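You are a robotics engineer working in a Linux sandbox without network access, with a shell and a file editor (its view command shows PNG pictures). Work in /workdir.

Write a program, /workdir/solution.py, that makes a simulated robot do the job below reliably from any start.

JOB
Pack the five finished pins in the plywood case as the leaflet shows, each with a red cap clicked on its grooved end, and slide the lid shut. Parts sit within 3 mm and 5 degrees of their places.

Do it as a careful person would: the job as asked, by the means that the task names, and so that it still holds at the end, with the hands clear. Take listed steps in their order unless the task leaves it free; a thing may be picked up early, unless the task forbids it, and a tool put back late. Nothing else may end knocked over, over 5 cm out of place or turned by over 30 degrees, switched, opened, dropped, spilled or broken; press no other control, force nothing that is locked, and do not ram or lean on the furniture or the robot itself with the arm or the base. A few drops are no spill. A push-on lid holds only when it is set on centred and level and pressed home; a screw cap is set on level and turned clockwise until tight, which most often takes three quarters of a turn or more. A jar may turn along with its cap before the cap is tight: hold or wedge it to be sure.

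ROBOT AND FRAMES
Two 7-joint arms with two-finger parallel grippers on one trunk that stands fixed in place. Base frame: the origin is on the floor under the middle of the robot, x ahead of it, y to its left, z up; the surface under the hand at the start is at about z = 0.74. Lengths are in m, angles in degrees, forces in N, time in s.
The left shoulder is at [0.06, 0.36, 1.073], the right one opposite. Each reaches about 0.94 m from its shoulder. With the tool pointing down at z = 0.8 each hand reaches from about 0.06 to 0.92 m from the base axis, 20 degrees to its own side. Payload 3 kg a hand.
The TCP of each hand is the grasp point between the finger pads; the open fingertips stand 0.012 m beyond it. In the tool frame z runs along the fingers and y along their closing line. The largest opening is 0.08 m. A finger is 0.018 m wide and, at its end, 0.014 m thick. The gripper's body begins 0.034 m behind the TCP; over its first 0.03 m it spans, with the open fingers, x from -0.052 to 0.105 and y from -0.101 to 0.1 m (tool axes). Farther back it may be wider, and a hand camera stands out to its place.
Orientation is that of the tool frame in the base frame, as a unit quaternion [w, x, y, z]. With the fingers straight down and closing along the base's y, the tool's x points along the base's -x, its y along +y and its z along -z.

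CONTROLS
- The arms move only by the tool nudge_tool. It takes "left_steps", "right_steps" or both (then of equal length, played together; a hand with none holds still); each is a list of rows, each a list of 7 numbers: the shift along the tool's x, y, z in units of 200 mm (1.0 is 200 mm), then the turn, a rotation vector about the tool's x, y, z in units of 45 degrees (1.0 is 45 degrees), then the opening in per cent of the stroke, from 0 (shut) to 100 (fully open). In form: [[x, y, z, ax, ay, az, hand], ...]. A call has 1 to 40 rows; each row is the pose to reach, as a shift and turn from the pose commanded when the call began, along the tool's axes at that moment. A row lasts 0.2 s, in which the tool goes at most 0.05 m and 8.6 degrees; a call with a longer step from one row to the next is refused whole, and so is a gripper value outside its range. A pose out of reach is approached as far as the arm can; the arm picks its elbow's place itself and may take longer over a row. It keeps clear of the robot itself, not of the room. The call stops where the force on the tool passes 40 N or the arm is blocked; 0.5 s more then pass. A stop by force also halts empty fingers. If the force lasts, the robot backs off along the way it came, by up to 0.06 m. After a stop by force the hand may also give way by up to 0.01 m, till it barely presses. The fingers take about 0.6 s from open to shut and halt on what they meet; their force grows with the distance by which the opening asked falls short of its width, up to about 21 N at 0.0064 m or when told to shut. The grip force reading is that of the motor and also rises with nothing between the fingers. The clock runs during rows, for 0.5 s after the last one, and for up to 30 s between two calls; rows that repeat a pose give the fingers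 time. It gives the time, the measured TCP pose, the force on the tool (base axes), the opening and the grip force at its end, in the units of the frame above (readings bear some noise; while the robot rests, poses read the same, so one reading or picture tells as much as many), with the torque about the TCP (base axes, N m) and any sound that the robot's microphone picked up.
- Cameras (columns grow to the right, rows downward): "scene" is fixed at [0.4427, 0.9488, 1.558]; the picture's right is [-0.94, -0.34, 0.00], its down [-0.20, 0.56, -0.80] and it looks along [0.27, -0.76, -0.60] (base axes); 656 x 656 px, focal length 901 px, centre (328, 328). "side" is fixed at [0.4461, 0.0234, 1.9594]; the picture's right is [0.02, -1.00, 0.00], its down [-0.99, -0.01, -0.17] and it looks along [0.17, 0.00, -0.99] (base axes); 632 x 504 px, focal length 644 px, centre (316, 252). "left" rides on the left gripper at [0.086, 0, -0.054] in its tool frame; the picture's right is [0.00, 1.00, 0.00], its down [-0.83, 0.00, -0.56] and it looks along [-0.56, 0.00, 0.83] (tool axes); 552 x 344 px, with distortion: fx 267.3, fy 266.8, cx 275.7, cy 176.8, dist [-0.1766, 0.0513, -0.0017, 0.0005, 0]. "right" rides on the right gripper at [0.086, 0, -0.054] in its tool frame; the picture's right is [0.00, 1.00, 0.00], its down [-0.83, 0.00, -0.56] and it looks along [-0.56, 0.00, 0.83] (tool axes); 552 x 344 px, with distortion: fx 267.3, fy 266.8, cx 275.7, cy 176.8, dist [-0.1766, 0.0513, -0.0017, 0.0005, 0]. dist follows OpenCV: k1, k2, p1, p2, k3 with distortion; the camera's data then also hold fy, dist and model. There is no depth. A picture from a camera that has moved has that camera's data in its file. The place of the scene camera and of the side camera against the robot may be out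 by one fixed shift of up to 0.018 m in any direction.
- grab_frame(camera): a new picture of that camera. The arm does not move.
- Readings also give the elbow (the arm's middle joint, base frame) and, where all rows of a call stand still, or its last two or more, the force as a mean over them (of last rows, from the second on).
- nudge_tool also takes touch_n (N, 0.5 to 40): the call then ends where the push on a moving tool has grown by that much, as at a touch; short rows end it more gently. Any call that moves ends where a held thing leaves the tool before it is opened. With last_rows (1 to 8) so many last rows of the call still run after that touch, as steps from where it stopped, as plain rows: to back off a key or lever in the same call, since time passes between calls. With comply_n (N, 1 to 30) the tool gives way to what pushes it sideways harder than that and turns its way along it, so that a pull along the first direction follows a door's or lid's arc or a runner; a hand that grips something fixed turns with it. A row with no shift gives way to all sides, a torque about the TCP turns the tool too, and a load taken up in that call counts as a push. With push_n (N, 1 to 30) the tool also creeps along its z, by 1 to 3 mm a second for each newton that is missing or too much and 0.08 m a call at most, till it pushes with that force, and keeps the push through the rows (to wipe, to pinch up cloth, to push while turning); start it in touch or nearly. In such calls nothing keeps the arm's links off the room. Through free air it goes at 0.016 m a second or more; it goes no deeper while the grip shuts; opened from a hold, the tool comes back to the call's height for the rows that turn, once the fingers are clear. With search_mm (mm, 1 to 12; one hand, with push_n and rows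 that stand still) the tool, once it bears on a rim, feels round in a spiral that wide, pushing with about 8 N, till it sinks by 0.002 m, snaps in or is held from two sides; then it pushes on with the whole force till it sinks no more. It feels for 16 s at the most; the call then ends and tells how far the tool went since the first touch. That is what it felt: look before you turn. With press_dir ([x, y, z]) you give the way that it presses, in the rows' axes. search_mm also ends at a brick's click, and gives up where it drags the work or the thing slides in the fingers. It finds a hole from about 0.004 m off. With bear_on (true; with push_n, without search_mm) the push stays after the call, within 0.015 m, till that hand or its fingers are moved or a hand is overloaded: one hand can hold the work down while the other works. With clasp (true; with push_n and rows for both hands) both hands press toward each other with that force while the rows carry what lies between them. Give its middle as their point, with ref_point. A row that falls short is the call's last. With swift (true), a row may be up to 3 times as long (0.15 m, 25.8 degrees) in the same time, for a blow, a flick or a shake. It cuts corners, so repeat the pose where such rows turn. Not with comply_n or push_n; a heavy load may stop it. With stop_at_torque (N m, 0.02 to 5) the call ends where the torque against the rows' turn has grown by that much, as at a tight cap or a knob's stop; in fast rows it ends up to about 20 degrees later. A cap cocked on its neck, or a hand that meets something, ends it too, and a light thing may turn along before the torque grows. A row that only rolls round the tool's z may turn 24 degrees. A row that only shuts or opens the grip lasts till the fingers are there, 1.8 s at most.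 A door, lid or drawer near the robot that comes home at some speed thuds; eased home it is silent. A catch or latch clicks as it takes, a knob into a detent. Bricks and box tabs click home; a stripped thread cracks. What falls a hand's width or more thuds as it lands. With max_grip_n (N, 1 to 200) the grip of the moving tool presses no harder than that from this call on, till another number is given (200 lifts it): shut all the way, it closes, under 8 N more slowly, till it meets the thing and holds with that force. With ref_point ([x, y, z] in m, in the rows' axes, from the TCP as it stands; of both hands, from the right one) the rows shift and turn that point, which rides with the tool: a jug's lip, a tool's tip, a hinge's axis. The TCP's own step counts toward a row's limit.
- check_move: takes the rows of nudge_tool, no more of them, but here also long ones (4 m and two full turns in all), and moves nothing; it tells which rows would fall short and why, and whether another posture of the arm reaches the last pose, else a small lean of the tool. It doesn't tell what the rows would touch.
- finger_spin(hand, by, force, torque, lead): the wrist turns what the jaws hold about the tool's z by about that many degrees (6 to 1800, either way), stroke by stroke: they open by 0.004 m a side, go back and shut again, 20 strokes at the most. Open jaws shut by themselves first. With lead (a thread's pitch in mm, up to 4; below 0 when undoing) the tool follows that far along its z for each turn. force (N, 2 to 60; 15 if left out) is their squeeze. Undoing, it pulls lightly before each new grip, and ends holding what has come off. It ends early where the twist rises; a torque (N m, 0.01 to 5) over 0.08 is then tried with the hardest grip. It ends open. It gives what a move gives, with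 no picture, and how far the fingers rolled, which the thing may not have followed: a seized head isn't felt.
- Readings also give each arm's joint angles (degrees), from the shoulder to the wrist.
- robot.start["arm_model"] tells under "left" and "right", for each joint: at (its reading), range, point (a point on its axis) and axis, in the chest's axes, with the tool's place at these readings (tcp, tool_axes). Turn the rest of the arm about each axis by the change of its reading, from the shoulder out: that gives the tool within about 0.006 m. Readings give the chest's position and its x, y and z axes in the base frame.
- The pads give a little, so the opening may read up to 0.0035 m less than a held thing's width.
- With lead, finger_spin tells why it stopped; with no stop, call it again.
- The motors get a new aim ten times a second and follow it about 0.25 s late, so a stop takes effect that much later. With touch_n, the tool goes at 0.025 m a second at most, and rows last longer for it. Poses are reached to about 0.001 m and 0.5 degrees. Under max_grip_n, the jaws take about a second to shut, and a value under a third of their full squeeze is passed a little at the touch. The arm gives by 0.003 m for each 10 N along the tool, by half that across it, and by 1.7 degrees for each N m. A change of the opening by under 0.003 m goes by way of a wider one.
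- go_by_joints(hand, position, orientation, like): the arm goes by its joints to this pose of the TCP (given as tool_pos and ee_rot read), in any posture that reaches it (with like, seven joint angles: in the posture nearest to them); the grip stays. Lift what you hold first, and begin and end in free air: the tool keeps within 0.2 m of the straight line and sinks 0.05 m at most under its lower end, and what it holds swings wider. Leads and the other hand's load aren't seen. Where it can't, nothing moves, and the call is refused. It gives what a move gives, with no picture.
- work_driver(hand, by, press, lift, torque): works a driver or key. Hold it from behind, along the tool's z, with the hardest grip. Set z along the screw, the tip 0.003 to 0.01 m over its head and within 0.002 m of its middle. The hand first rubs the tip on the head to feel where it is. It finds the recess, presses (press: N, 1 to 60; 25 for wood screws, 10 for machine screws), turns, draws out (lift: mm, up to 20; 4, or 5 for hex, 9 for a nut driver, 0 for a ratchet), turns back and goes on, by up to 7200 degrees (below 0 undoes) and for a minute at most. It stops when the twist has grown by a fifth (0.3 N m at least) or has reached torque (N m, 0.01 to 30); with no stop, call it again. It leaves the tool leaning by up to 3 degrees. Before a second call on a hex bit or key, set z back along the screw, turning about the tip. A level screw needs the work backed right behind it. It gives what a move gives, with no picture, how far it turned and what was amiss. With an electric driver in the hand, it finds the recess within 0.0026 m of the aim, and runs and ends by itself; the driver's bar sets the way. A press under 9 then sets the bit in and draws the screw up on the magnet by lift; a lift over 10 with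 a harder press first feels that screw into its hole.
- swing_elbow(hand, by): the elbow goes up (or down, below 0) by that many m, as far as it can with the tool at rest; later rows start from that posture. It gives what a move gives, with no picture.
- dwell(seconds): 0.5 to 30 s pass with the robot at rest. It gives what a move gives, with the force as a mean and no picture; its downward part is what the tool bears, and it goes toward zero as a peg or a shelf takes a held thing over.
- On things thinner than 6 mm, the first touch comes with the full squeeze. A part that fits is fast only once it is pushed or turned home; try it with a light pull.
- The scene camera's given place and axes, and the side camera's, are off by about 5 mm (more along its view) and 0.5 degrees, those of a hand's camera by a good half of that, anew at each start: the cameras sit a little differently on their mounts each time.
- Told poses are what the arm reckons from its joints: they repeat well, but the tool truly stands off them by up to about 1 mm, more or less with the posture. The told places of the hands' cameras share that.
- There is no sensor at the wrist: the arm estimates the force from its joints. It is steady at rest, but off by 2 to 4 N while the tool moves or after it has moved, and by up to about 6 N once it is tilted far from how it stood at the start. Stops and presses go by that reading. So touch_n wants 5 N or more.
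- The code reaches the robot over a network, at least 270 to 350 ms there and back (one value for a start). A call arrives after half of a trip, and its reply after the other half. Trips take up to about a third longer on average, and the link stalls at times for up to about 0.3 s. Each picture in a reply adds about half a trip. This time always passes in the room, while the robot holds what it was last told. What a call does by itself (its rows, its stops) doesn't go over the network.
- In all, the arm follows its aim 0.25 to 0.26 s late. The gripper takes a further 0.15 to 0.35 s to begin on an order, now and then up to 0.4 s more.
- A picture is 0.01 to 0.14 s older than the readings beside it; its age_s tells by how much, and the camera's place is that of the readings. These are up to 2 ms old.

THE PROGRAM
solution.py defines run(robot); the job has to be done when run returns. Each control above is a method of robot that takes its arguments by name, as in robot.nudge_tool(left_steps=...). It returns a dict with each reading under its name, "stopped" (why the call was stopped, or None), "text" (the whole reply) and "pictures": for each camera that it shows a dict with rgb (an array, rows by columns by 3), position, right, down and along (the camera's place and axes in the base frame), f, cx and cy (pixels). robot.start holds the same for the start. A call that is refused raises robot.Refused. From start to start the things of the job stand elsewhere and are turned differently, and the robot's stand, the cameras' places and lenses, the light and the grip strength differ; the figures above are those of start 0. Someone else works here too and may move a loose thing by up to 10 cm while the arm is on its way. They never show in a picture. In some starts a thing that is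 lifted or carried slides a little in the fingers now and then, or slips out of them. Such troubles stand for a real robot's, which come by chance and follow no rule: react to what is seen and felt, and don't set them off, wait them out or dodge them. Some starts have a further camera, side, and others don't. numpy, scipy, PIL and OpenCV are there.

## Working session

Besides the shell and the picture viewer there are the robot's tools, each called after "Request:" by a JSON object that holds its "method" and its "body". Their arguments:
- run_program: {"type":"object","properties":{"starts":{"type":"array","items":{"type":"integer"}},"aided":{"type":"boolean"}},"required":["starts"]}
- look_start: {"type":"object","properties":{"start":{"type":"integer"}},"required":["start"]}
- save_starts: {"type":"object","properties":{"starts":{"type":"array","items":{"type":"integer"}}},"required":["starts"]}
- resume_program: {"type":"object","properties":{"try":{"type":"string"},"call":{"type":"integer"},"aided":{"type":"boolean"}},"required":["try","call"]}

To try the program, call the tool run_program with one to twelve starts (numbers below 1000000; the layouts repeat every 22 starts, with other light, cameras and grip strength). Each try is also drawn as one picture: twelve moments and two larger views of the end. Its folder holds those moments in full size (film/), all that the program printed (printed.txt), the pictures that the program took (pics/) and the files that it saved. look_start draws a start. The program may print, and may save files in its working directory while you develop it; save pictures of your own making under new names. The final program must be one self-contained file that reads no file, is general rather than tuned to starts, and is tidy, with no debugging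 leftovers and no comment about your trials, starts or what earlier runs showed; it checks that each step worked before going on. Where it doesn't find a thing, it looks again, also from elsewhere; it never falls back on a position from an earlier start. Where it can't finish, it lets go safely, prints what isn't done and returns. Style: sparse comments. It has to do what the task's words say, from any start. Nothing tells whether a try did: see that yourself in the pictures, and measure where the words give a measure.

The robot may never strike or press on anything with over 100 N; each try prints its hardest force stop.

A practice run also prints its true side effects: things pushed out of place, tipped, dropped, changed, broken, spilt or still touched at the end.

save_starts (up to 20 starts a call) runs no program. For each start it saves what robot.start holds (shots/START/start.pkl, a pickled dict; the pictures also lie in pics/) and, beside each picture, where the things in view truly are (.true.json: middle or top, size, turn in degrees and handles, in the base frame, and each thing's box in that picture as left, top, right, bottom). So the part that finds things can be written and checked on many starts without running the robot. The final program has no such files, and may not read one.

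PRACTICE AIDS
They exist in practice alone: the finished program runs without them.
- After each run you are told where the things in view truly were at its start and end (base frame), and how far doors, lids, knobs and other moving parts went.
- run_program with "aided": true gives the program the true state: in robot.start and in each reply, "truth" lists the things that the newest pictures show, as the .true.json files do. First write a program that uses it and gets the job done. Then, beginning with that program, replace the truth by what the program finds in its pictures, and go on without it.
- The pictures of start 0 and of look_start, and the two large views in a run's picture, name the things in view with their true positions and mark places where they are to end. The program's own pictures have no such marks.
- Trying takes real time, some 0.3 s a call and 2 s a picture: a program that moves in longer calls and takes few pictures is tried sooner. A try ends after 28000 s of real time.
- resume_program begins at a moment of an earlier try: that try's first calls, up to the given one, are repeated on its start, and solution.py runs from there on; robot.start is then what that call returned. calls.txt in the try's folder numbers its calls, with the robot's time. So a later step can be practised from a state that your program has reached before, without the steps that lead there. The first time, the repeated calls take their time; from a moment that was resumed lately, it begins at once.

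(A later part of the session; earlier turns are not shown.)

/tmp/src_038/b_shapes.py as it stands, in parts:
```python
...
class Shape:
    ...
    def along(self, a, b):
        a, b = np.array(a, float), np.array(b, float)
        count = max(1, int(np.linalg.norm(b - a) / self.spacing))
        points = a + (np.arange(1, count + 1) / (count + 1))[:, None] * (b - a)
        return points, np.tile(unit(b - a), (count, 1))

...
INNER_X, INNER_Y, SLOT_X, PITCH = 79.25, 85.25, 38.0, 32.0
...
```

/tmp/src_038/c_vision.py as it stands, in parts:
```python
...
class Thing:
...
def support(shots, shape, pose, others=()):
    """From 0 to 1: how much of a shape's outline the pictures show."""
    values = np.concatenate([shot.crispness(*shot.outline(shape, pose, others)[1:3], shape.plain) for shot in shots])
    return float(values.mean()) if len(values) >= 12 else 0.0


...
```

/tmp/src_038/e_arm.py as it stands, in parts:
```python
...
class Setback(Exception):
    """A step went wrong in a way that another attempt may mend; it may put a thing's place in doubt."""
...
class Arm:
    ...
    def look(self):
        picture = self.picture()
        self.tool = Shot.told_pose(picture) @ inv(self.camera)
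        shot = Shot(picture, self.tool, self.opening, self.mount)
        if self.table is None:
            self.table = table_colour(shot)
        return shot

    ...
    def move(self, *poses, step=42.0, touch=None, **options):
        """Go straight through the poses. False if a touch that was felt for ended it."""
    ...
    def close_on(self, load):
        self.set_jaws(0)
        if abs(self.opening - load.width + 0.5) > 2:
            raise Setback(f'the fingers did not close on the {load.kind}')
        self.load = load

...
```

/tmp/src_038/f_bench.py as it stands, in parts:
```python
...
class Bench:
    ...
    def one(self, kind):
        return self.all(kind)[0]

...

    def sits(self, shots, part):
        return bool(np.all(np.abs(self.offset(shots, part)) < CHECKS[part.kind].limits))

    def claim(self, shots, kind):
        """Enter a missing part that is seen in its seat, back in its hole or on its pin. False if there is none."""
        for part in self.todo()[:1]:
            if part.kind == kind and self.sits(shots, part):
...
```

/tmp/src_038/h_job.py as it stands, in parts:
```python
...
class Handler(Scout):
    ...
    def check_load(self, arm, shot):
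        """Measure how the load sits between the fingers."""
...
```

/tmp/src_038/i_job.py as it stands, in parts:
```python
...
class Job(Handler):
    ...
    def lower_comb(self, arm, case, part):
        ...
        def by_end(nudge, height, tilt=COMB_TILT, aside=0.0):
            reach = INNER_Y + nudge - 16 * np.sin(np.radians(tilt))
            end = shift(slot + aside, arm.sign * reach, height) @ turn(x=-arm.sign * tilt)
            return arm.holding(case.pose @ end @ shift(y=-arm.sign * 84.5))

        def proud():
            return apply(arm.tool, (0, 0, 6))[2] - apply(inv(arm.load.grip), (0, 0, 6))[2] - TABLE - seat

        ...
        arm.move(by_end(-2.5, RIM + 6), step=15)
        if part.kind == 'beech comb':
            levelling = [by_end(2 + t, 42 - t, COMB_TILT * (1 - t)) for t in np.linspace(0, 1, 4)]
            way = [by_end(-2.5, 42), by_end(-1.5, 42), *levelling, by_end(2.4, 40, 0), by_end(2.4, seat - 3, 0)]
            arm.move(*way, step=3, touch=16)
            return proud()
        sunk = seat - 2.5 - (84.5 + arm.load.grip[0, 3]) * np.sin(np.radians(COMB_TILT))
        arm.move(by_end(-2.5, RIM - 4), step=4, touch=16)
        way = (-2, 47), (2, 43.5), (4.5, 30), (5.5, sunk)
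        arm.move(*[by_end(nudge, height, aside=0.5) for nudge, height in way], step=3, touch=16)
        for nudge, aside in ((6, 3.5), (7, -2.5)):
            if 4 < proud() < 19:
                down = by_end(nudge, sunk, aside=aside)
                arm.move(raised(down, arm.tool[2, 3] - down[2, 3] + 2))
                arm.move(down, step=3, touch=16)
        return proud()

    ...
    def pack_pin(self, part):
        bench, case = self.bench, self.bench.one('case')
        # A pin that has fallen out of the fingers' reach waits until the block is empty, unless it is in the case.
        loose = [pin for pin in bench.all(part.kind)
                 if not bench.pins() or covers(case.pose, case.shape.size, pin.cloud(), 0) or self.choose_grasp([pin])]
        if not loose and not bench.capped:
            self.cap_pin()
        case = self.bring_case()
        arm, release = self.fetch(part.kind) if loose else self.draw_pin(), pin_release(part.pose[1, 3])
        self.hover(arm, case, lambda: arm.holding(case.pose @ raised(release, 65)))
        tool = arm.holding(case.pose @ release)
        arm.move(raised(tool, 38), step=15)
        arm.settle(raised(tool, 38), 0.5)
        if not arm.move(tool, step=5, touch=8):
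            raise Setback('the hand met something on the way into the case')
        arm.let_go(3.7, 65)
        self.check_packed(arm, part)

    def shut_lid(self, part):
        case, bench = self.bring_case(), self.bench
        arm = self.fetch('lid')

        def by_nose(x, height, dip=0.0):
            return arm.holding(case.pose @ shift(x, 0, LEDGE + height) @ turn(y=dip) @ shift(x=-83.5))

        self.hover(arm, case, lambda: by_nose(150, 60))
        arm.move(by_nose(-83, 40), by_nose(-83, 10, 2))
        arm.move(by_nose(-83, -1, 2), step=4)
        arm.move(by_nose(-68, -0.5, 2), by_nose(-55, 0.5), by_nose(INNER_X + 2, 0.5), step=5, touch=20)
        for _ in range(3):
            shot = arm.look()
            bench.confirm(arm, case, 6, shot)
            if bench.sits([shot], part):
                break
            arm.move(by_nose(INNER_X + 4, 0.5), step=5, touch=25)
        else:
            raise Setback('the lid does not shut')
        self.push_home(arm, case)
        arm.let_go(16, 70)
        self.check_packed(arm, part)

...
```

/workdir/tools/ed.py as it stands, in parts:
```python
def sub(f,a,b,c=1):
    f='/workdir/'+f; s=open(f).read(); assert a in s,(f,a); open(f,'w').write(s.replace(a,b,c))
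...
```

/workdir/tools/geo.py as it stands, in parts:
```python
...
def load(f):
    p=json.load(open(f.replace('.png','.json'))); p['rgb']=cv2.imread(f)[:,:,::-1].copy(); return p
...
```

```bash
cd /workdir; for r in runs/0[123]*; do [ -f $r/trace.txt ] && grep -h "confirm<check_packed<shut_lid\|fit confirm<shut_lid" $r/trace.txt | awk '{for(i=1;i<=NF;i++) if($i=="ERR"){printf "%s ", $(i-1); next}; printf "%s ", $NF}'; done; echo; cat tools/ed.py
./py - <<'EOF'
from ed import *
sub('src/i_job.py', """        way = (-2, 47), (2, 43.5), (4.5, 30), (5.5, sunk)
        arm.move(*[by_end(nudge, height, aside=0.5) for nudge, height in way], step=3, touch=16)
        for nudge, aside in ((6, 3.5), (7, -2.5)):
            if 4 < proud() < 19:
                down = by_end(nudge, sunk, aside=aside)
""", """        # The nudge turns the case a little, which takes the other end of the slot aside.
        drift = 0.5 if slot > 0 else -1.8
        way = (-2, 47, 0), (2, 43.5, 0), (4.5, 30, drift), (5.5, sunk, drift)
        arm.move(*[by_end(nudge, height, aside=aside) for nudge, height, aside in way], step=3, touch=16)
        for nudge, aside in ((6, -2.5), (7, 2.5), (7.5, 0)):
            if 4 < proud() < 19:
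                down = by_end(nudge, sunk, aside=drift + aside)
""")
sub('src/i_job.py', """        if not arm.move(tool, step=5, touch=8):
            raise Setback('the hand met something on the way into the case')
""", """        if not arm.move(tool, step=5, touch=8) and arm.tool[2, 3] > tool[2, 3] + 2.5:
            raise Setback('the hand met something on the way into the case')
""")
sub('src/i_job.py', """        arm.move(by_nose(-83, -1, 2), step=4)
        arm.move(by_nose(-68, -0.5, 2), by_nose(-55, 0.5), by_nose(INNER_X + 2, 0.5), step=5, touch=20)
""", """        self.check_load(arm, arm.look())
        arm.move(by_nose(-83, -1, 2), step=4)
        arm.move(by_nose(-68, -0.5, 2), by_nose(-35, 0, 1.4), step=5, touch=20)
        # Pushed with the fingers loose, the lid cannot bind in its grooves and drag the case along.
        arm.jaws = arm.load.width + 5
        arm.move(by_nose(-35, -1, 0.5))
        arm.move(by_nose(INNER_X + 3, 0), step=5, touch=20)
        arm.close_on(arm.load)
""")
sub('src/i_job.py', "raise Setback('the lid does not shut')", "raise Setback('the lid does not shut', case)")
sub('src/f_bench.py', """    def sits(self, shots, part):
""", """    def sits(self, shots, part):
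        case = self.one('case')
        # The lid's edges alone can pass for the case's, so the case has to be plain to see around it.
        if part.kind == 'lid' and support(shots, case.shape, case.pose, [Thing('lid', case.pose @ part.pose)]) < 0.8:
            return False
""")
EOF
sed -n '/def shut_lid/,/def push_home/p' src/i_job.py
```

```text
0.90 0.93 0.93 0.94 0.95 0.96 0.98 0.99 0.99 0.93 0.99 0.95 0.94 0.99 0.99 0.99 0.97 1.00 0.95 0.97 0.96 0.97 1.00 0.97 0.97 0.99 0.99 0.72 0.64 0.96 0.97 1.00 1.00 0.98 1.00 0.93 1.00 0.98 0.96 0.99 0.99 0.91 0.98 
def sub(f,a,b,c=1):
    f='/workdir/'+f; s=open(f).read(); assert a in s,(f,a); open(f,'w').write(s.replace(a,b,c))
def between(f,a,b,new):
    f='/workdir/'+f; s=open(f).read(); i=s.index(a); j=s.index(b,i) if b else len(s); open(f,'w').write(s[:i]+new+s[j:])
    def shut_lid(self, part):
        case, bench = self.bring_case(), self.bench
        arm = self.fetch('lid')

        def by_nose(x, height, dip=0.0):
            return arm.holding(case.pose @ shift(x, 0, LEDGE + height) @ turn(y=dip) @ shift(x=-83.5))

        self.hover(arm, case, lambda: by_nose(150, 60))
        arm.move(by_nose(-83, 40), by_nose(-83, 10, 2))
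        self.check_load(arm, arm.look())
        arm.move(by_nose(-83, -1, 2), step=4)
        arm.move(by_nose(-68, -0.5, 2), by_nose(-35, 0, 1.4), step=5, touch=20)
        # Pushed with the fingers loose, the lid cannot bind in its grooves and drag the case along.
        arm.jaws = arm.load.width + 5
        arm.move(by_nose(-35, -1, 0.5))
        arm.move(by_nose(INNER_X + 3, 0), step=5, touch=20)
        arm.close_on(arm.load)
        for _ in range(3):
            shot = arm.look()
            bench.confirm(arm, case, 6, shot)
            if bench.sits([shot], part):
                break
            arm.move(by_nose(INNER_X + 4, 0.5), step=5, touch=25)
        else:
            raise Setback('the lid does not shut', case)
        self.push_home(arm, case)
        arm.let_go(16, 70)
        self.check_packed(arm, part)

    def push_home(self, arm, case):
```

```bash
cd /workdir; ls; wc -l src/*
```

```text
__pycache__
dev
pics
py
runs
shots
solution.py
src
start0
tools
view
  133 src/a_geometry.py
  138 src/b_shapes.py
  239 src/c_vision.py
   86 src/d_search.py
  176 src/d_stray.py
  222 src/e_arm.py
  114 src/f_bench.py
  262 src/g_plans.py
  348 src/h_job.py
  204 src/i_job.py
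 1922 total
```

```bash
cd /workdir; cat src/i_job.py
```

```text
# ---------------------------------------------------------------- the leaflet's steps

COMB_TILT = 7.8


class Job(Handler):
    def check_packed(self, arm, part):
        shot = arm.look()
        self.bench.packed.append(part)
        with suppress(Setback):
            self.bench.confirm(arm, self.bench.one('case'), 6, shot)
        if not self.review([shot], [part]):
            raise Setback(f'not all is in its place after the {part.kind} was let go')

    def lower_comb(self, arm, case, part):
        """Lower a comb into its slot; returns how far the place where it is held stays over its seat."""
        slot, _, seat = part.pose[:3, 3]

        def by_end(nudge, height, tilt=COMB_TILT, aside=0.0):
            reach = INNER_Y + nudge - 16 * np.sin(np.radians(tilt))
            end = shift(slot + aside, arm.sign * reach, height) @ turn(x=-arm.sign * tilt)
            return arm.holding(case.pose @ end @ shift(y=-arm.sign * 84.5))

        def proud():
            return apply(arm.tool, (0, 0, 6))[2] - apply(inv(arm.load.grip), (0, 0, 6))[2] - TABLE - seat

        # One end goes in first and keeps nudging its wall, so that the other clears rim and ledge.
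        # A beech comb is then turned level; a black one levels itself, turning between the pads.
        arm.move(by_end(-2.5, RIM + 6), step=15)
        if part.kind == 'beech comb':
            levelling = [by_end(2 + t, 42 - t, COMB_TILT * (1 - t)) for t in np.linspace(0, 1, 4)]
            way = [by_end(-2.5, 42), by_end(-1.5, 42), *levelling, by_end(2.4, 40, 0), by_end(2.4, seat - 3, 0)]
            arm.move(*way, step=3, touch=16)
            return proud()
        sunk = seat - 2.5 - (84.5 + arm.load.grip[0, 3]) * np.sin(np.radians(COMB_TILT))
        arm.move(by_end(-2.5, RIM - 4), step=4, touch=16)
        # The nudge turns the case a little, which takes the other end of the slot aside.
        drift = 0.5 if slot > 0 else -1.8
        way = (-2, 47, 0), (2, 43.5, 0), (4.5, 30, drift), (5.5, sunk, drift)
        arm.move(*[by_end(nudge, height, aside=aside) for nudge, height, aside in way], step=3, touch=16)
        for nudge, aside in ((6, -2.5), (7, 2.5), (7.5, 0)):
            if 4 < proud() < 19:
                down = by_end(nudge, sunk, aside=drift + aside)
                arm.move(raised(down, arm.tool[2, 3] - down[2, 3] + 2))
                arm.move(down, step=3, touch=16)
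        return proud()

    def pack_comb(self, part):
        case, arm, slot = self.bring_case(), self.fetch(part.kind), part.pose[0, 3]
        self.hover(arm, case, lambda: arm.holding(case.pose @ shift(slot, 0, RIM + 25)))
        # A comb that bears on the tops of the ribs slips in between them once it is free.
        if self.lower_comb(arm, case, part) > 16:
            raise Setback(f'the {part.kind} does not go down in its slot')
        arm.let_go(8, 60)
        arm.move(raised(arm.tool, 40), case.pose @ shift(slot - 20, 0, 135) @ DOWN)
        self.check_packed(arm, part)

    def cap_pin(self):
        arm, bench = self.fetch('cap'), self.bench
        block = bench.one('block')

        def over(pin, height):
            facing = turn(z=heading(block.pose) - 15 - arm.yaw_and_lean(arm.holding(ORIGIN))[0])
            return arm.holding(at(apply(pin, (0, 0, PIN_LENGTH + height)), facing))

        shot = self.hover(arm, block, lambda: over(bench.hole(bench.drawn), 24))
        pin = fit([shot], 'pin', bench.hole(bench.drawn), (1, 1, 0, 1.5, 1.5, 0), (0, 0, 0, 2, 2, 0), others=[block, arm.held()])
        if pin.score < 0.55:
            raise Setback('the next pin is not plain to see', block)
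        arm.move(over(pin.pose, 5), step=10)
        arm.settle(over(pin.pose, 5))
        arm.move(over(pin.pose, -18), step=5, touch=12)
        if 'snap' not in arm.heard:
            raise Setback('the cap did not click')
        bench.capped = True
        arm.let_go(10)

    def side_pose(self, pin):
        obstacles = np.concatenate([t.cloud() for t in self.bench.around() if apart(t.pose, pin) > 3 or t.kind == 'block'])
        tools = [at(pin[:3, 3], turn(z=azimuth + 180)) @ inv(PIN_GRIP) for azimuth in (-50, -60, -40, -70, -30)]
        return max(tools, key=lambda tool: min(4, *[clearance(tool @ shift(z=-back), 36, obstacles) for back in (0, 45)]))

    def draw_pin(self):
        """Take the capped pin out of the block from the side and turn it level."""
        arm, bench = self.left, self.bench
        block, hole = bench.one('block'), bench.hole(bench.drawn)
        ready = self.side_pose(hole) @ shift(z=-45)
        self.park(self.right)
        arm.jaws = 36.0
        arm.rise(SWING_LEVEL)
        arm.swing(raised(ready, SWING_LEVEL - ready[2, 3]), SIDE_POSTURE)
        arm.move(ready)
        pin = fit([arm.look()], 'capped pin', hole, (3, 3, 0.5, 1.5, 1.5, 0), (3, 3, 0, 0, 0, 0), others=[block])
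        if pin.score < 0.6:
            raise Setback('the capped pin is not where it was', block)
        tool = shift(*apply(pin.pose, (0, 0, 82)) - apply(hole, (0, 0, 82))) @ ready @ shift(z=45)
        arm.move(tool @ shift(z=-25))
        if not arm.move(tool, step=5, touch=10):
            raise Setback('the fingers met something by the pin', block)
        arm.close_on(Load('capped pin', PIN_GRIP, 12.0))
        bench.drawn, bench.capped = bench.drawn + 1, False
        arm.move(raised(arm.tool, 35), step=10)
        self.upright(arm)
        return arm

    def pack_pin(self, part):
        bench, case = self.bench, self.bench.one('case')
        # A pin that has fallen out of the fingers' reach waits until the block is empty, unless it is in the case.
        loose = [pin for pin in bench.all(part.kind)
                 if not bench.pins() or covers(case.pose, case.shape.size, pin.cloud(), 0) or self.choose_grasp([pin])]
        if not loose and not bench.capped:
            self.cap_pin()
        case = self.bring_case()
        arm, release = self.fetch(part.kind) if loose else self.draw_pin(), pin_release(part.pose[1, 3])
        self.hover(arm, case, lambda: arm.holding(case.pose @ raised(release, 65)))
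        tool = arm.holding(case.pose @ release)
        arm.move(raised(tool, 38), step=15)
        arm.settle(raised(tool, 38), 0.5)
        if not arm.move(tool, step=5, touch=8) and arm.tool[2, 3] > tool[2, 3] + 2.5:
            raise Setback('the hand met something on the way into the case')
        arm.let_go(3.7, 65)
        self.check_packed(arm, part)

    def shut_lid(self, part):
        case, bench = self.bring_case(), self.bench
        arm = self.fetch('lid')

        def by_nose(x, height, dip=0.0):
            return arm.holding(case.pose @ shift(x, 0, LEDGE + height) @ turn(y=dip) @ shift(x=-83.5))

        self.hover(arm, case, lambda: by_nose(150, 60))
        arm.move(by_nose(-83, 40), by_nose(-83, 10, 2))
        self.check_load(arm, arm.look())
        arm.move(by_nose(-83, -1, 2), step=4)
        arm.move(by_nose(-68, -0.5, 2), by_nose(-35, 0, 1.4), step=5, touch=20)
        # Pushed with the fingers loose, the lid cannot bind in its grooves and drag the case along.
        arm.jaws = arm.load.width + 5
        arm.move(by_nose(-35, -1, 0.5))
        arm.move(by_nose(INNER_X + 3, 0), step=5, touch=20)
        arm.close_on(arm.load)
        for _ in range(3):
            shot = arm.look()
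            bench.confirm(arm, case, 6, shot)
            if bench.sits([shot], part):
                break
            arm.move(by_nose(INNER_X + 4, 0.5), step=5, touch=25)
        else:
            raise Setback('the lid does not shut', case)
        self.push_home(arm, case)
        arm.let_go(16, 70)
        self.check_packed(arm, part)

    def push_home(self, arm, case):
        """Push the case back to where it stood, by the handle of its shut lid."""
        if self.home is None or (inv(case.pose) @ self.home)[0, 3] < 5:
            return
        others = [thing for thing in self.bench.loose if thing is not case]
        for pose in (slid(case.pose, self.home, part) for part in np.linspace(1, 0.1, 19)):
            tool = pose @ inv(case.pose) @ arm.tool
            if arm.stretch(tool) < EASY_STRETCH and not in_the_way(others, case.pose, pose, 2):
                arm.move(tool, step=8)
                case.pose = pose
                return

    def pack_next(self):
        part = self.bench.todo()[0]
        {'capped pin': self.pack_pin, 'lid': self.shut_lid}.get(part.kind, self.pack_comb)(part)

    def work(self):
        """Pack part after part; after a setback draw back, empty the hands and see where things are."""
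        setbacks, doubted, unsettled = Counter(), [], False
        while self.bench.todo():
            try:
                if unsettled:
                    self.draw_back()
                    while doubted:
                        self.doubt(doubted.pop())
                    self.empty_hands()
                self.account()
                unsettled = False
                if self.bench.todo():
                    self.pack_next()
            except Setback as setback:
                print(f'Setback: {setback}.')
                unsettled = True
                doubted += filter(None, [setback.doubted])
                setbacks[len(self.bench.packed)] += 1
                if max(setbacks.values()) > 8 or sum(setbacks.values()) > 24:
                    raise Impasse('there were too many setbacks') from None

    def finish(self):
        for step in (self.draw_back, self.empty_hands, self.draw_back):
            with suppress(Setback):
                step()


def run(robot):
    job = Job(robot)
    try:
        job.work()
    except Impasse as reason:
        left = Counter(part.kind for part in job.bench.todo())
        print(f'Not done, as {reason}. Still to go in: ' + ', '.join(f'{count} x {kind}' for kind, count in left.items()) + '.')
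    job.finish()
```

```bash
cd /workdir; cat src/h_job.py
```

```text
# ---------------------------------------------------------------- moving about and looking

# Hand poses for looking: x, y toward the arm's own side, height, yaw toward that side.
CASE_VIEWS = [(660, 20, 290, 0), (740, 110, 230, 75), (790, 150, 230, 145)]
TABLE_VIEWS = [(800, 330, 260, 90), (545, 240, 280, 0), (660, 20, 290, 0), (760, 260, 290, 10), (600, 330, 260, 90),
               (700, 400, 300, 50), (700, 200, 260, 150)]
TABLE_PATCHES = [(x, y, TABLE + 30) for y in (100, -100, 300, -300, 480, -480) for x in (620, 840)]
SIDE_POSTURE, LAYING_POSTURE = (-35, 55, 40, 105, 135, 50, -25), (22, 60, 13, 70, -15, 51, -142)
REST_POSTURE, SWING_LEVEL = (0, -10, 0, 135, 0, 55, 0), TABLE + 290


class Scout:
    def __init__(self, robot):
        self.left, self.right, self.bench = Arm(robot, 'left'), Arm(robot, 'right'), Bench()
        self.sides = {self.left: ('block', 'black comb', 'cap', 'capped pin'), self.right: ('case', 'lid', 'beech comb')}
        self.leads = {kind: [] for kind in KIT}

    def other(self, arm):
        return self.left if arm is self.right else self.right

    def arm_for(self, kind):
        return self.left if kind in self.sides[self.left] else self.right

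    def park(self, arm):
        if apart(arm.tool, arm.rest) > 10:
            arm.travel(arm.rest, TABLE + 280)
        if arm.wound_up():
            arm.swing(arm.rest, REST_POSTURE, 1)

    def upright(self, arm):
        if arm.tool[2, 2] > -0.5:
            arm.rise(SWING_LEVEL)
            arm.swing(at((690, 100, SWING_LEVEL), pitched(0, 0)), LAYING_POSTURE)

    def go(self, arm, goal, level=None):
        self.park(self.other(arm))
        if arm.wound_up():
            self.park(arm)
        arm.travel(goal, level or self.bench.level(arm.tool, goal))

    def look_from(self, arm, tool, level=None):
        if not arm.load:
            arm.jaws = 80.0
        self.go(arm, tool, level)
        return arm.look()

    def view(self, arm, x, y, height, yaw):
        return self.look_from(arm, on_table(x, arm.sign * y, -arm.sign * yaw) @ shift(z=height) @ DOWN, TABLE + 225)

    def calibrate(self, arm):
        shots = [self.view(arm, *view) for view in CASE_VIEWS]
        for shot in shots:
            for seen in find(shot, arm.table, 'case', (760, 0), 300)[:1]:
                mount, case, scatter = calibrate(shots, seen.pose)
                if case.score > 0.65 and scatter < 0.6:
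                    arm.mount = mount
                    self.bench.loose = [thing for thing in self.bench.loose if thing.kind != 'case'] + [case]
                    return
        raise Setback('the case is not plain to see')

    def survey(self, arm, kinds):
        for view in TABLE_VIEWS:
            if any(map(self.bench.missing, kinds)):
                self.bench.collect(self.view(arm, *view), arm.table, kinds)

    def doubt(self, thing):
        """Note that a part has to be looked for anew; the case and the block are looked for at once."""
        bench, kind = self.bench, thing.kind
        thing = thing if kind in STRAYS else bench.one(kind)
        bench.loose = [other for other in bench.loose if other is not thing]
        if kind in STRAYS:
            self.leads[kind] = [(*thing.middle()[:2, 3], TABLE + 30)] + self.leads[kind][:1]
            return
        try:
            self.survey(self.arm_for(kind), [kind])
            self.survey(self.other(self.arm_for(kind)), [kind])
        finally:
            bench.loose += [thing] * bench.missing(kind)

    def review(self, shots, parts=()):
        """Whether those packed parts, and the packed pins in plain view, sit in their places."""
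        bench, before = self.bench, len(self.bench.packed)
        for part in list(bench.packed):
            there = Thing(part.kind, bench.one('case').pose @ part.pose)
            axis = apply(there.pose, [(6, 0, z) for z in range(5, 150, 10)])
            plain = part.kind == 'capped pin' and any(shot.sees(axis, bench.around(part)).mean() > 0.7 for shot in shots)
            if (plain or part in parts) and not bench.sits(shots, part):
                bench.packed.remove(part)
                self.doubt(there)
        return len(bench.packed) == before

    def look_round(self, place, height):
        """Three pictures of a place from different sides, from no lower than the height."""
        arm, shots = self.left if place[1] > -30 else self.right, []
        for yaw in (0, 75, 150):
            tools = [on_table(min(place[0], 850), place[1], -arm.sign * yaw) @ shift(-0.22 * h, 0, h) @ DOWN
                     for h in range(height, 331, 15)]
            tool = next(tool for tool in map(arm.within_reach, tools) if clearance(tool, 80, self.bench.cloud()) > 40)
            shots.append(self.look_from(arm, tool, max(tool[2, 3], self.bench.level(arm.tool, tool))))
        for thing in self.bench.loose:
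            if np.hypot(*thing.pose[:2, 3] - place[:2]) < 250:
                with suppress(Setback):
                    self.bench.confirm(arm, thing, 6, max(shots, key=lambda shot: shot.sees(thing.cloud()).mean()))
        return shots, arm.table

    def hunt(self, kind):
        """Look for a missing part where it was last, then all over the table: from afar first, then closely."""
        bench = self.bench
        for place in self.leads[kind] + TABLE_PATCHES:
            seen = find_stray(*self.look_round(place, 260), kind, place, bench.around())
            if seen or place in self.leads[kind]:
                place = (*seen.middle()[:2, 3], place[2]) if seen else place
                shots, table = self.look_round(place, 135)
                if not bench.claim(shots, kind):
                    seen = find_stray(shots, table, kind, place, bench.around())
                    if not seen:
                        continue
                    bench.loose.append(seen)
                return self.review(shots)
        raise Impasse(f'a {kind} is nowhere to be seen')

    def account(self):
        """Find whatever is not accounted for."""
        for arm, kinds in self.sides.items():
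            if arm.mount is ORIGIN:
                self.calibrate(arm)
                self.survey(arm, kinds)
        if self.bench.missing('block'):
            self.survey(self.right, ['block'])
            self.survey(self.left, ['block'])
        if self.bench.missing('block'):
            raise Impasse('the block with the pins is nowhere to be seen')
        for kind in STRAYS:
            while self.bench.missing(kind) > 0:
                self.hunt(kind)


# ---------------------------------------------------------------- taking and putting down

class Handler(Scout):
    def __init__(self, robot):
        super().__init__(robot)
        self.tools, self.home, self.shunned = work_tools(self.left, self.right), None, []

    def choose_grasp(self, things):
        arm = self.arm_for(things[0].kind)
        grasps = [best_grasp(hand, thing, self.bench.cloud(thing), self.shunned)
                  for thing in things for hand in ([arm] if thing.stands() and thing.pose[1, 3] * arm.sign > 0 else self.sides)]
        return max(filter(None, grasps), key=lambda grasp: grasp.merit + 12 * (grasp.arm is arm), default=None)

    def grasp(self, arm, thing):
        """Look at a thing from just above it and close the fingers on it."""
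        for _ in range(4):
            grasp = best_grasp(arm, thing, self.bench.cloud(thing), self.shunned)
            if not grasp:
                raise Setback(f'the {thing.kind} cannot be grasped where it is')
            before, arm.jaws = thing.pose, grasp.hold.opening
            self.go(arm, thing.pose @ grasp.hold.tool @ shift(z=-50))
            self.bench.confirm(arm, thing, 6)
            if apart(before, thing.pose) < 4:
                break
        else:
            raise Setback(f'the {thing.kind} does not stay where it is', thing)
        tool = thing.pose @ grasp.hold.tool
        try:
            arm.move(tool @ shift(z=-28))
            if not arm.move(tool, step=5, touch=10):
                raise Setback(f'the fingers met something by the {thing.kind}')
            arm.close_on(copy(grasp.hold.load))
        except Setback as setback:
            self.shunned.append(tool)
            raise Setback(str(setback), thing) from None
        if not arm.load.handy:
            self.shunned.append(tool)

    def take(self, arm, thing):
        self.grasp(arm, thing)
        self.bench.loose.remove(thing)
        self.lift(arm)

    def lift(self, arm):
        if arm.load.kind == 'lid':
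            case = self.bench.one('case').pose
            x, y, z = (inv(case) @ arm.held().pose)[:3, 3]
            if -163 < x < 0 and abs(y) < 8 and abs(z - LEDGE) < 4:
                arm.move(case @ shift(x=-166 - x) @ inv(case) @ arm.tool, step=5, touch=20)
        arm.move(arm.within_reach(raised(arm.tool, 40)), step=20)

    def check_load(self, arm, shot):
        """Measure how the load sits between the fingers."""
        seen, slips = fit_held(shot, arm.load.kind, arm.load.grip)
        if seen.score < SLIPS[seen.kind].least:
            raise Setback(f'the {seen.kind} is not plain to see in the fingers')
        arm.load.grip = inv(arm.tool) @ seen.pose
        if np.any(slips > (13, 4.5, 8)):
            raise Setback(f'the {seen.kind} has shifted in the fingers')

    def put_down(self, arm, case_goal=None):
        tool = free_spot(self.bench, arm, self.bench.one('case').pose if case_goal is None else case_goal)
        self.go(arm, raised(tool, 20))
        arm.move(raised(tool, -0.5), step=4, touch=8)
        part = Thing(arm.load.kind, squared(arm.load.kind, tool @ arm.load.grip, 12))
        arm.let_go(10)
        self.bench.loose.append(part)
        if part.kind == 'cap' and not part.stands():
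            self.doubt(part)

    def hand_over(self, giver):
        """Pass a comb that is held from its side or from below to the other hand."""
        taker, kind = self.other(giver), giver.load.kind
        giving, taking, load = meeting(giver, taker)
        self.go(giver, giving, giving[2, 3] + 40)
        taker.jaws = load.width + 24
        taker.travel(taking @ shift(z=-55), TABLE + 280)
        seen = fit([taker.look()], kind, giver.held().pose, (2, 4, 2, 3, 1, 3), (3, 8, 3, 0, 0, 0), SHAPES[kind].middle)
        if seen.score > SEARCHES[kind].least:
            taking = seen.pose @ inv(giver.held().pose) @ taking
        taker.move(taking @ shift(z=-28))
        if not taker.move(taking, step=5, touch=10):
            raise Setback(f'the fingers met something by the {kind}')
        taker.close_on(load)
        giver.let_go(24, 60)
        self.park(giver)
        return taker

    def rake(self, bar):
        """Draw a bar that is out of reach nearer with the tips of the open fingers. False if there is no way."""
        arm, bench = self.left if bar.middle()[1, 3] > 0 else self.right, self.bench
        plan = rake_plan(arm, bar, bench)
        if plan:
            self.look_from(arm, shift(-45, 0, 65) @ hook(bar, *plan[:3]))
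            bench.confirm(arm, bar, 6)
            plan = rake_plan(arm, bar, bench)
        if not plan:
            return False
        along, skew, pitch, move = plan
        start = hook(bar, along, skew, pitch, HOOK_GAP)
        arm.move(shift(-20, 0, 50) @ start, raised(start, 22))
        if not arm.move(start, step=5, touch=8):
            raise Setback(f'the fingers met something behind the {bar.kind}', bar)
        if skew:
            arm.move(hook(bar, along, skew, pitch, -SKEW_PULL), step=4, touch=20)
        else:
            way = [hook(dragged(bar, slid(ORIGIN, move, t)), along, 0, pitch + t * (30 - pitch)) for t in (0, 0.3, 0.6, 1)]
            arm.move(*way, step=5, touch=20)
        bar.pose = dragged(bar, move).pose
        arm.move(shift(2, 0, 3) @ arm.tool, raised(arm.tool, 50), shift(-45, 0, 70) @ arm.tool, step=20)
        bench.confirm(arm, bar, 8)
        return True

    def drag(self, thing):
        """Slide a thing out into the open with the shut fingers bearing on it. False if there is no way."""
        plan = drag_plan(self.sides, thing, self.bench)
        if not plan:
            return False
        arm, start, slide = plan
        arm.jaws = 0.0
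        self.go(arm, raised(start, 25))
        self.doubt(thing)
        if not arm.move(raised(start, -6), step=3, touch=6):
            arm.move(shift(*slide) @ arm.tool, step=6, push_n=8, press_dir=(-arm.tool[2, :3]).tolist())
            self.doubt(Thing(thing.kind, shift(*slide) @ thing.pose))
        arm.move(arm.within_reach(raised(arm.tool, 40)), step=20)
        return True

    def tackle(self, things):
        """Take one of the things, or move one to where it can be taken. False if there is no way."""
        grasp, nearest = self.choose_grasp(things), min(things, key=lambda thing: thing.middle()[0, 3])
        if (not grasp or grasp.hold.cost > AWKWARD) and self.rake(nearest):
            return True
        if not grasp:
            return self.drag(nearest)
        self.take(grasp.arm, grasp.thing)
        return True

    def fetch(self, kind):
        """Get a part into a hand as it has to be held for packing; returns that arm. What has fallen comes first."""
        for _ in range(10):
            self.account()
            things = self.bench.all(kind)
            groups = [[thing for thing in things if thing.stands() == stands] for stands in (False, True)]
            if not any(map(self.tackle, filter(None, groups))):
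                raise Setback(f'no {kind} can be grasped where it is', *things[:1])
            for arm in [arm for arm in self.sides if arm.load]:
                while arm.load.pass_on:
                    arm = self.hand_over(arm)
                if arm.load.handy:
                    return arm
                self.put_down(arm)
        raise Setback(f'no {kind} can be grasped as it has to be')

    def bring_case(self):
        """Slide the case to where both arms reach all of it."""
        arm, case = self.right, self.bench.one('case')
        for _ in range(4):
            if workable(self.bench, self.tools, case.pose, 8):
                return case
            goal, blockers = work_place(self.bench, self.tools)
            for thing in blockers:
                grasp = self.choose_grasp([thing])
                if not grasp:
                    raise Setback(f"the {thing.kind} cannot be taken out of the case's way", thing)
                self.take(grasp.arm, thing)
                self.put_down(grasp.arm, goal)
            before = case.pose
            self.grasp(arm, case)
            if apart(before, case.pose) < 10 or not in_the_way([t for t in self.bench.loose if t is not case], case.pose, goal):
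                self.home = case.pose if self.home is None else self.home
                arm.move(raised(arm.holding(goal), 0.5), step=12)
                case.pose = goal
            arm.let_go(20)
            arm.move(case.pose @ across(arm, -30, 0, 130))
            self.bench.confirm(arm, case, 12)
        raise Setback('the case does not stay within reach')

    def hover(self, arm, thing, over):
        """Hold the load over a thing and measure both; over() gives the tool's pose."""
        for _ in range(3):
            before = thing.pose
            self.go(arm, over())
            shot = arm.look()
            self.check_load(arm, shot)
            self.bench.confirm(arm, thing, 4, shot)
            if thing.kind == 'case' and not workable(self.bench, self.tools, thing.pose, 14):
                raise Setback('the case is out of reach')
            if apart(before, thing.pose) < 6:
                return shot
        raise Setback(f'the {thing.kind} does not stay where it is', thing)

    def draw_back(self):
        """Bring the hands clear. They keep a part that they hold."""
        for arm in sorted(self.sides, key=lambda arm: bool(arm.load)):
            if arm.tool[2, 3] < TABLE + 220:
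                if arm.load and arm.load.kind != 'case':
                    self.lift(arm)
                else:
                    arm.let_go(10 if arm.jaws == 0 else 0, 30)
                arm.rise(TABLE + 225)
            self.upright(arm)
            if arm.at_a_limit():
                arm.swing(arm.rest, REST_POSTURE, 1)

    def empty_hands(self):
        for arm in self.sides:
            if arm.load:
                self.put_down(arm)
```

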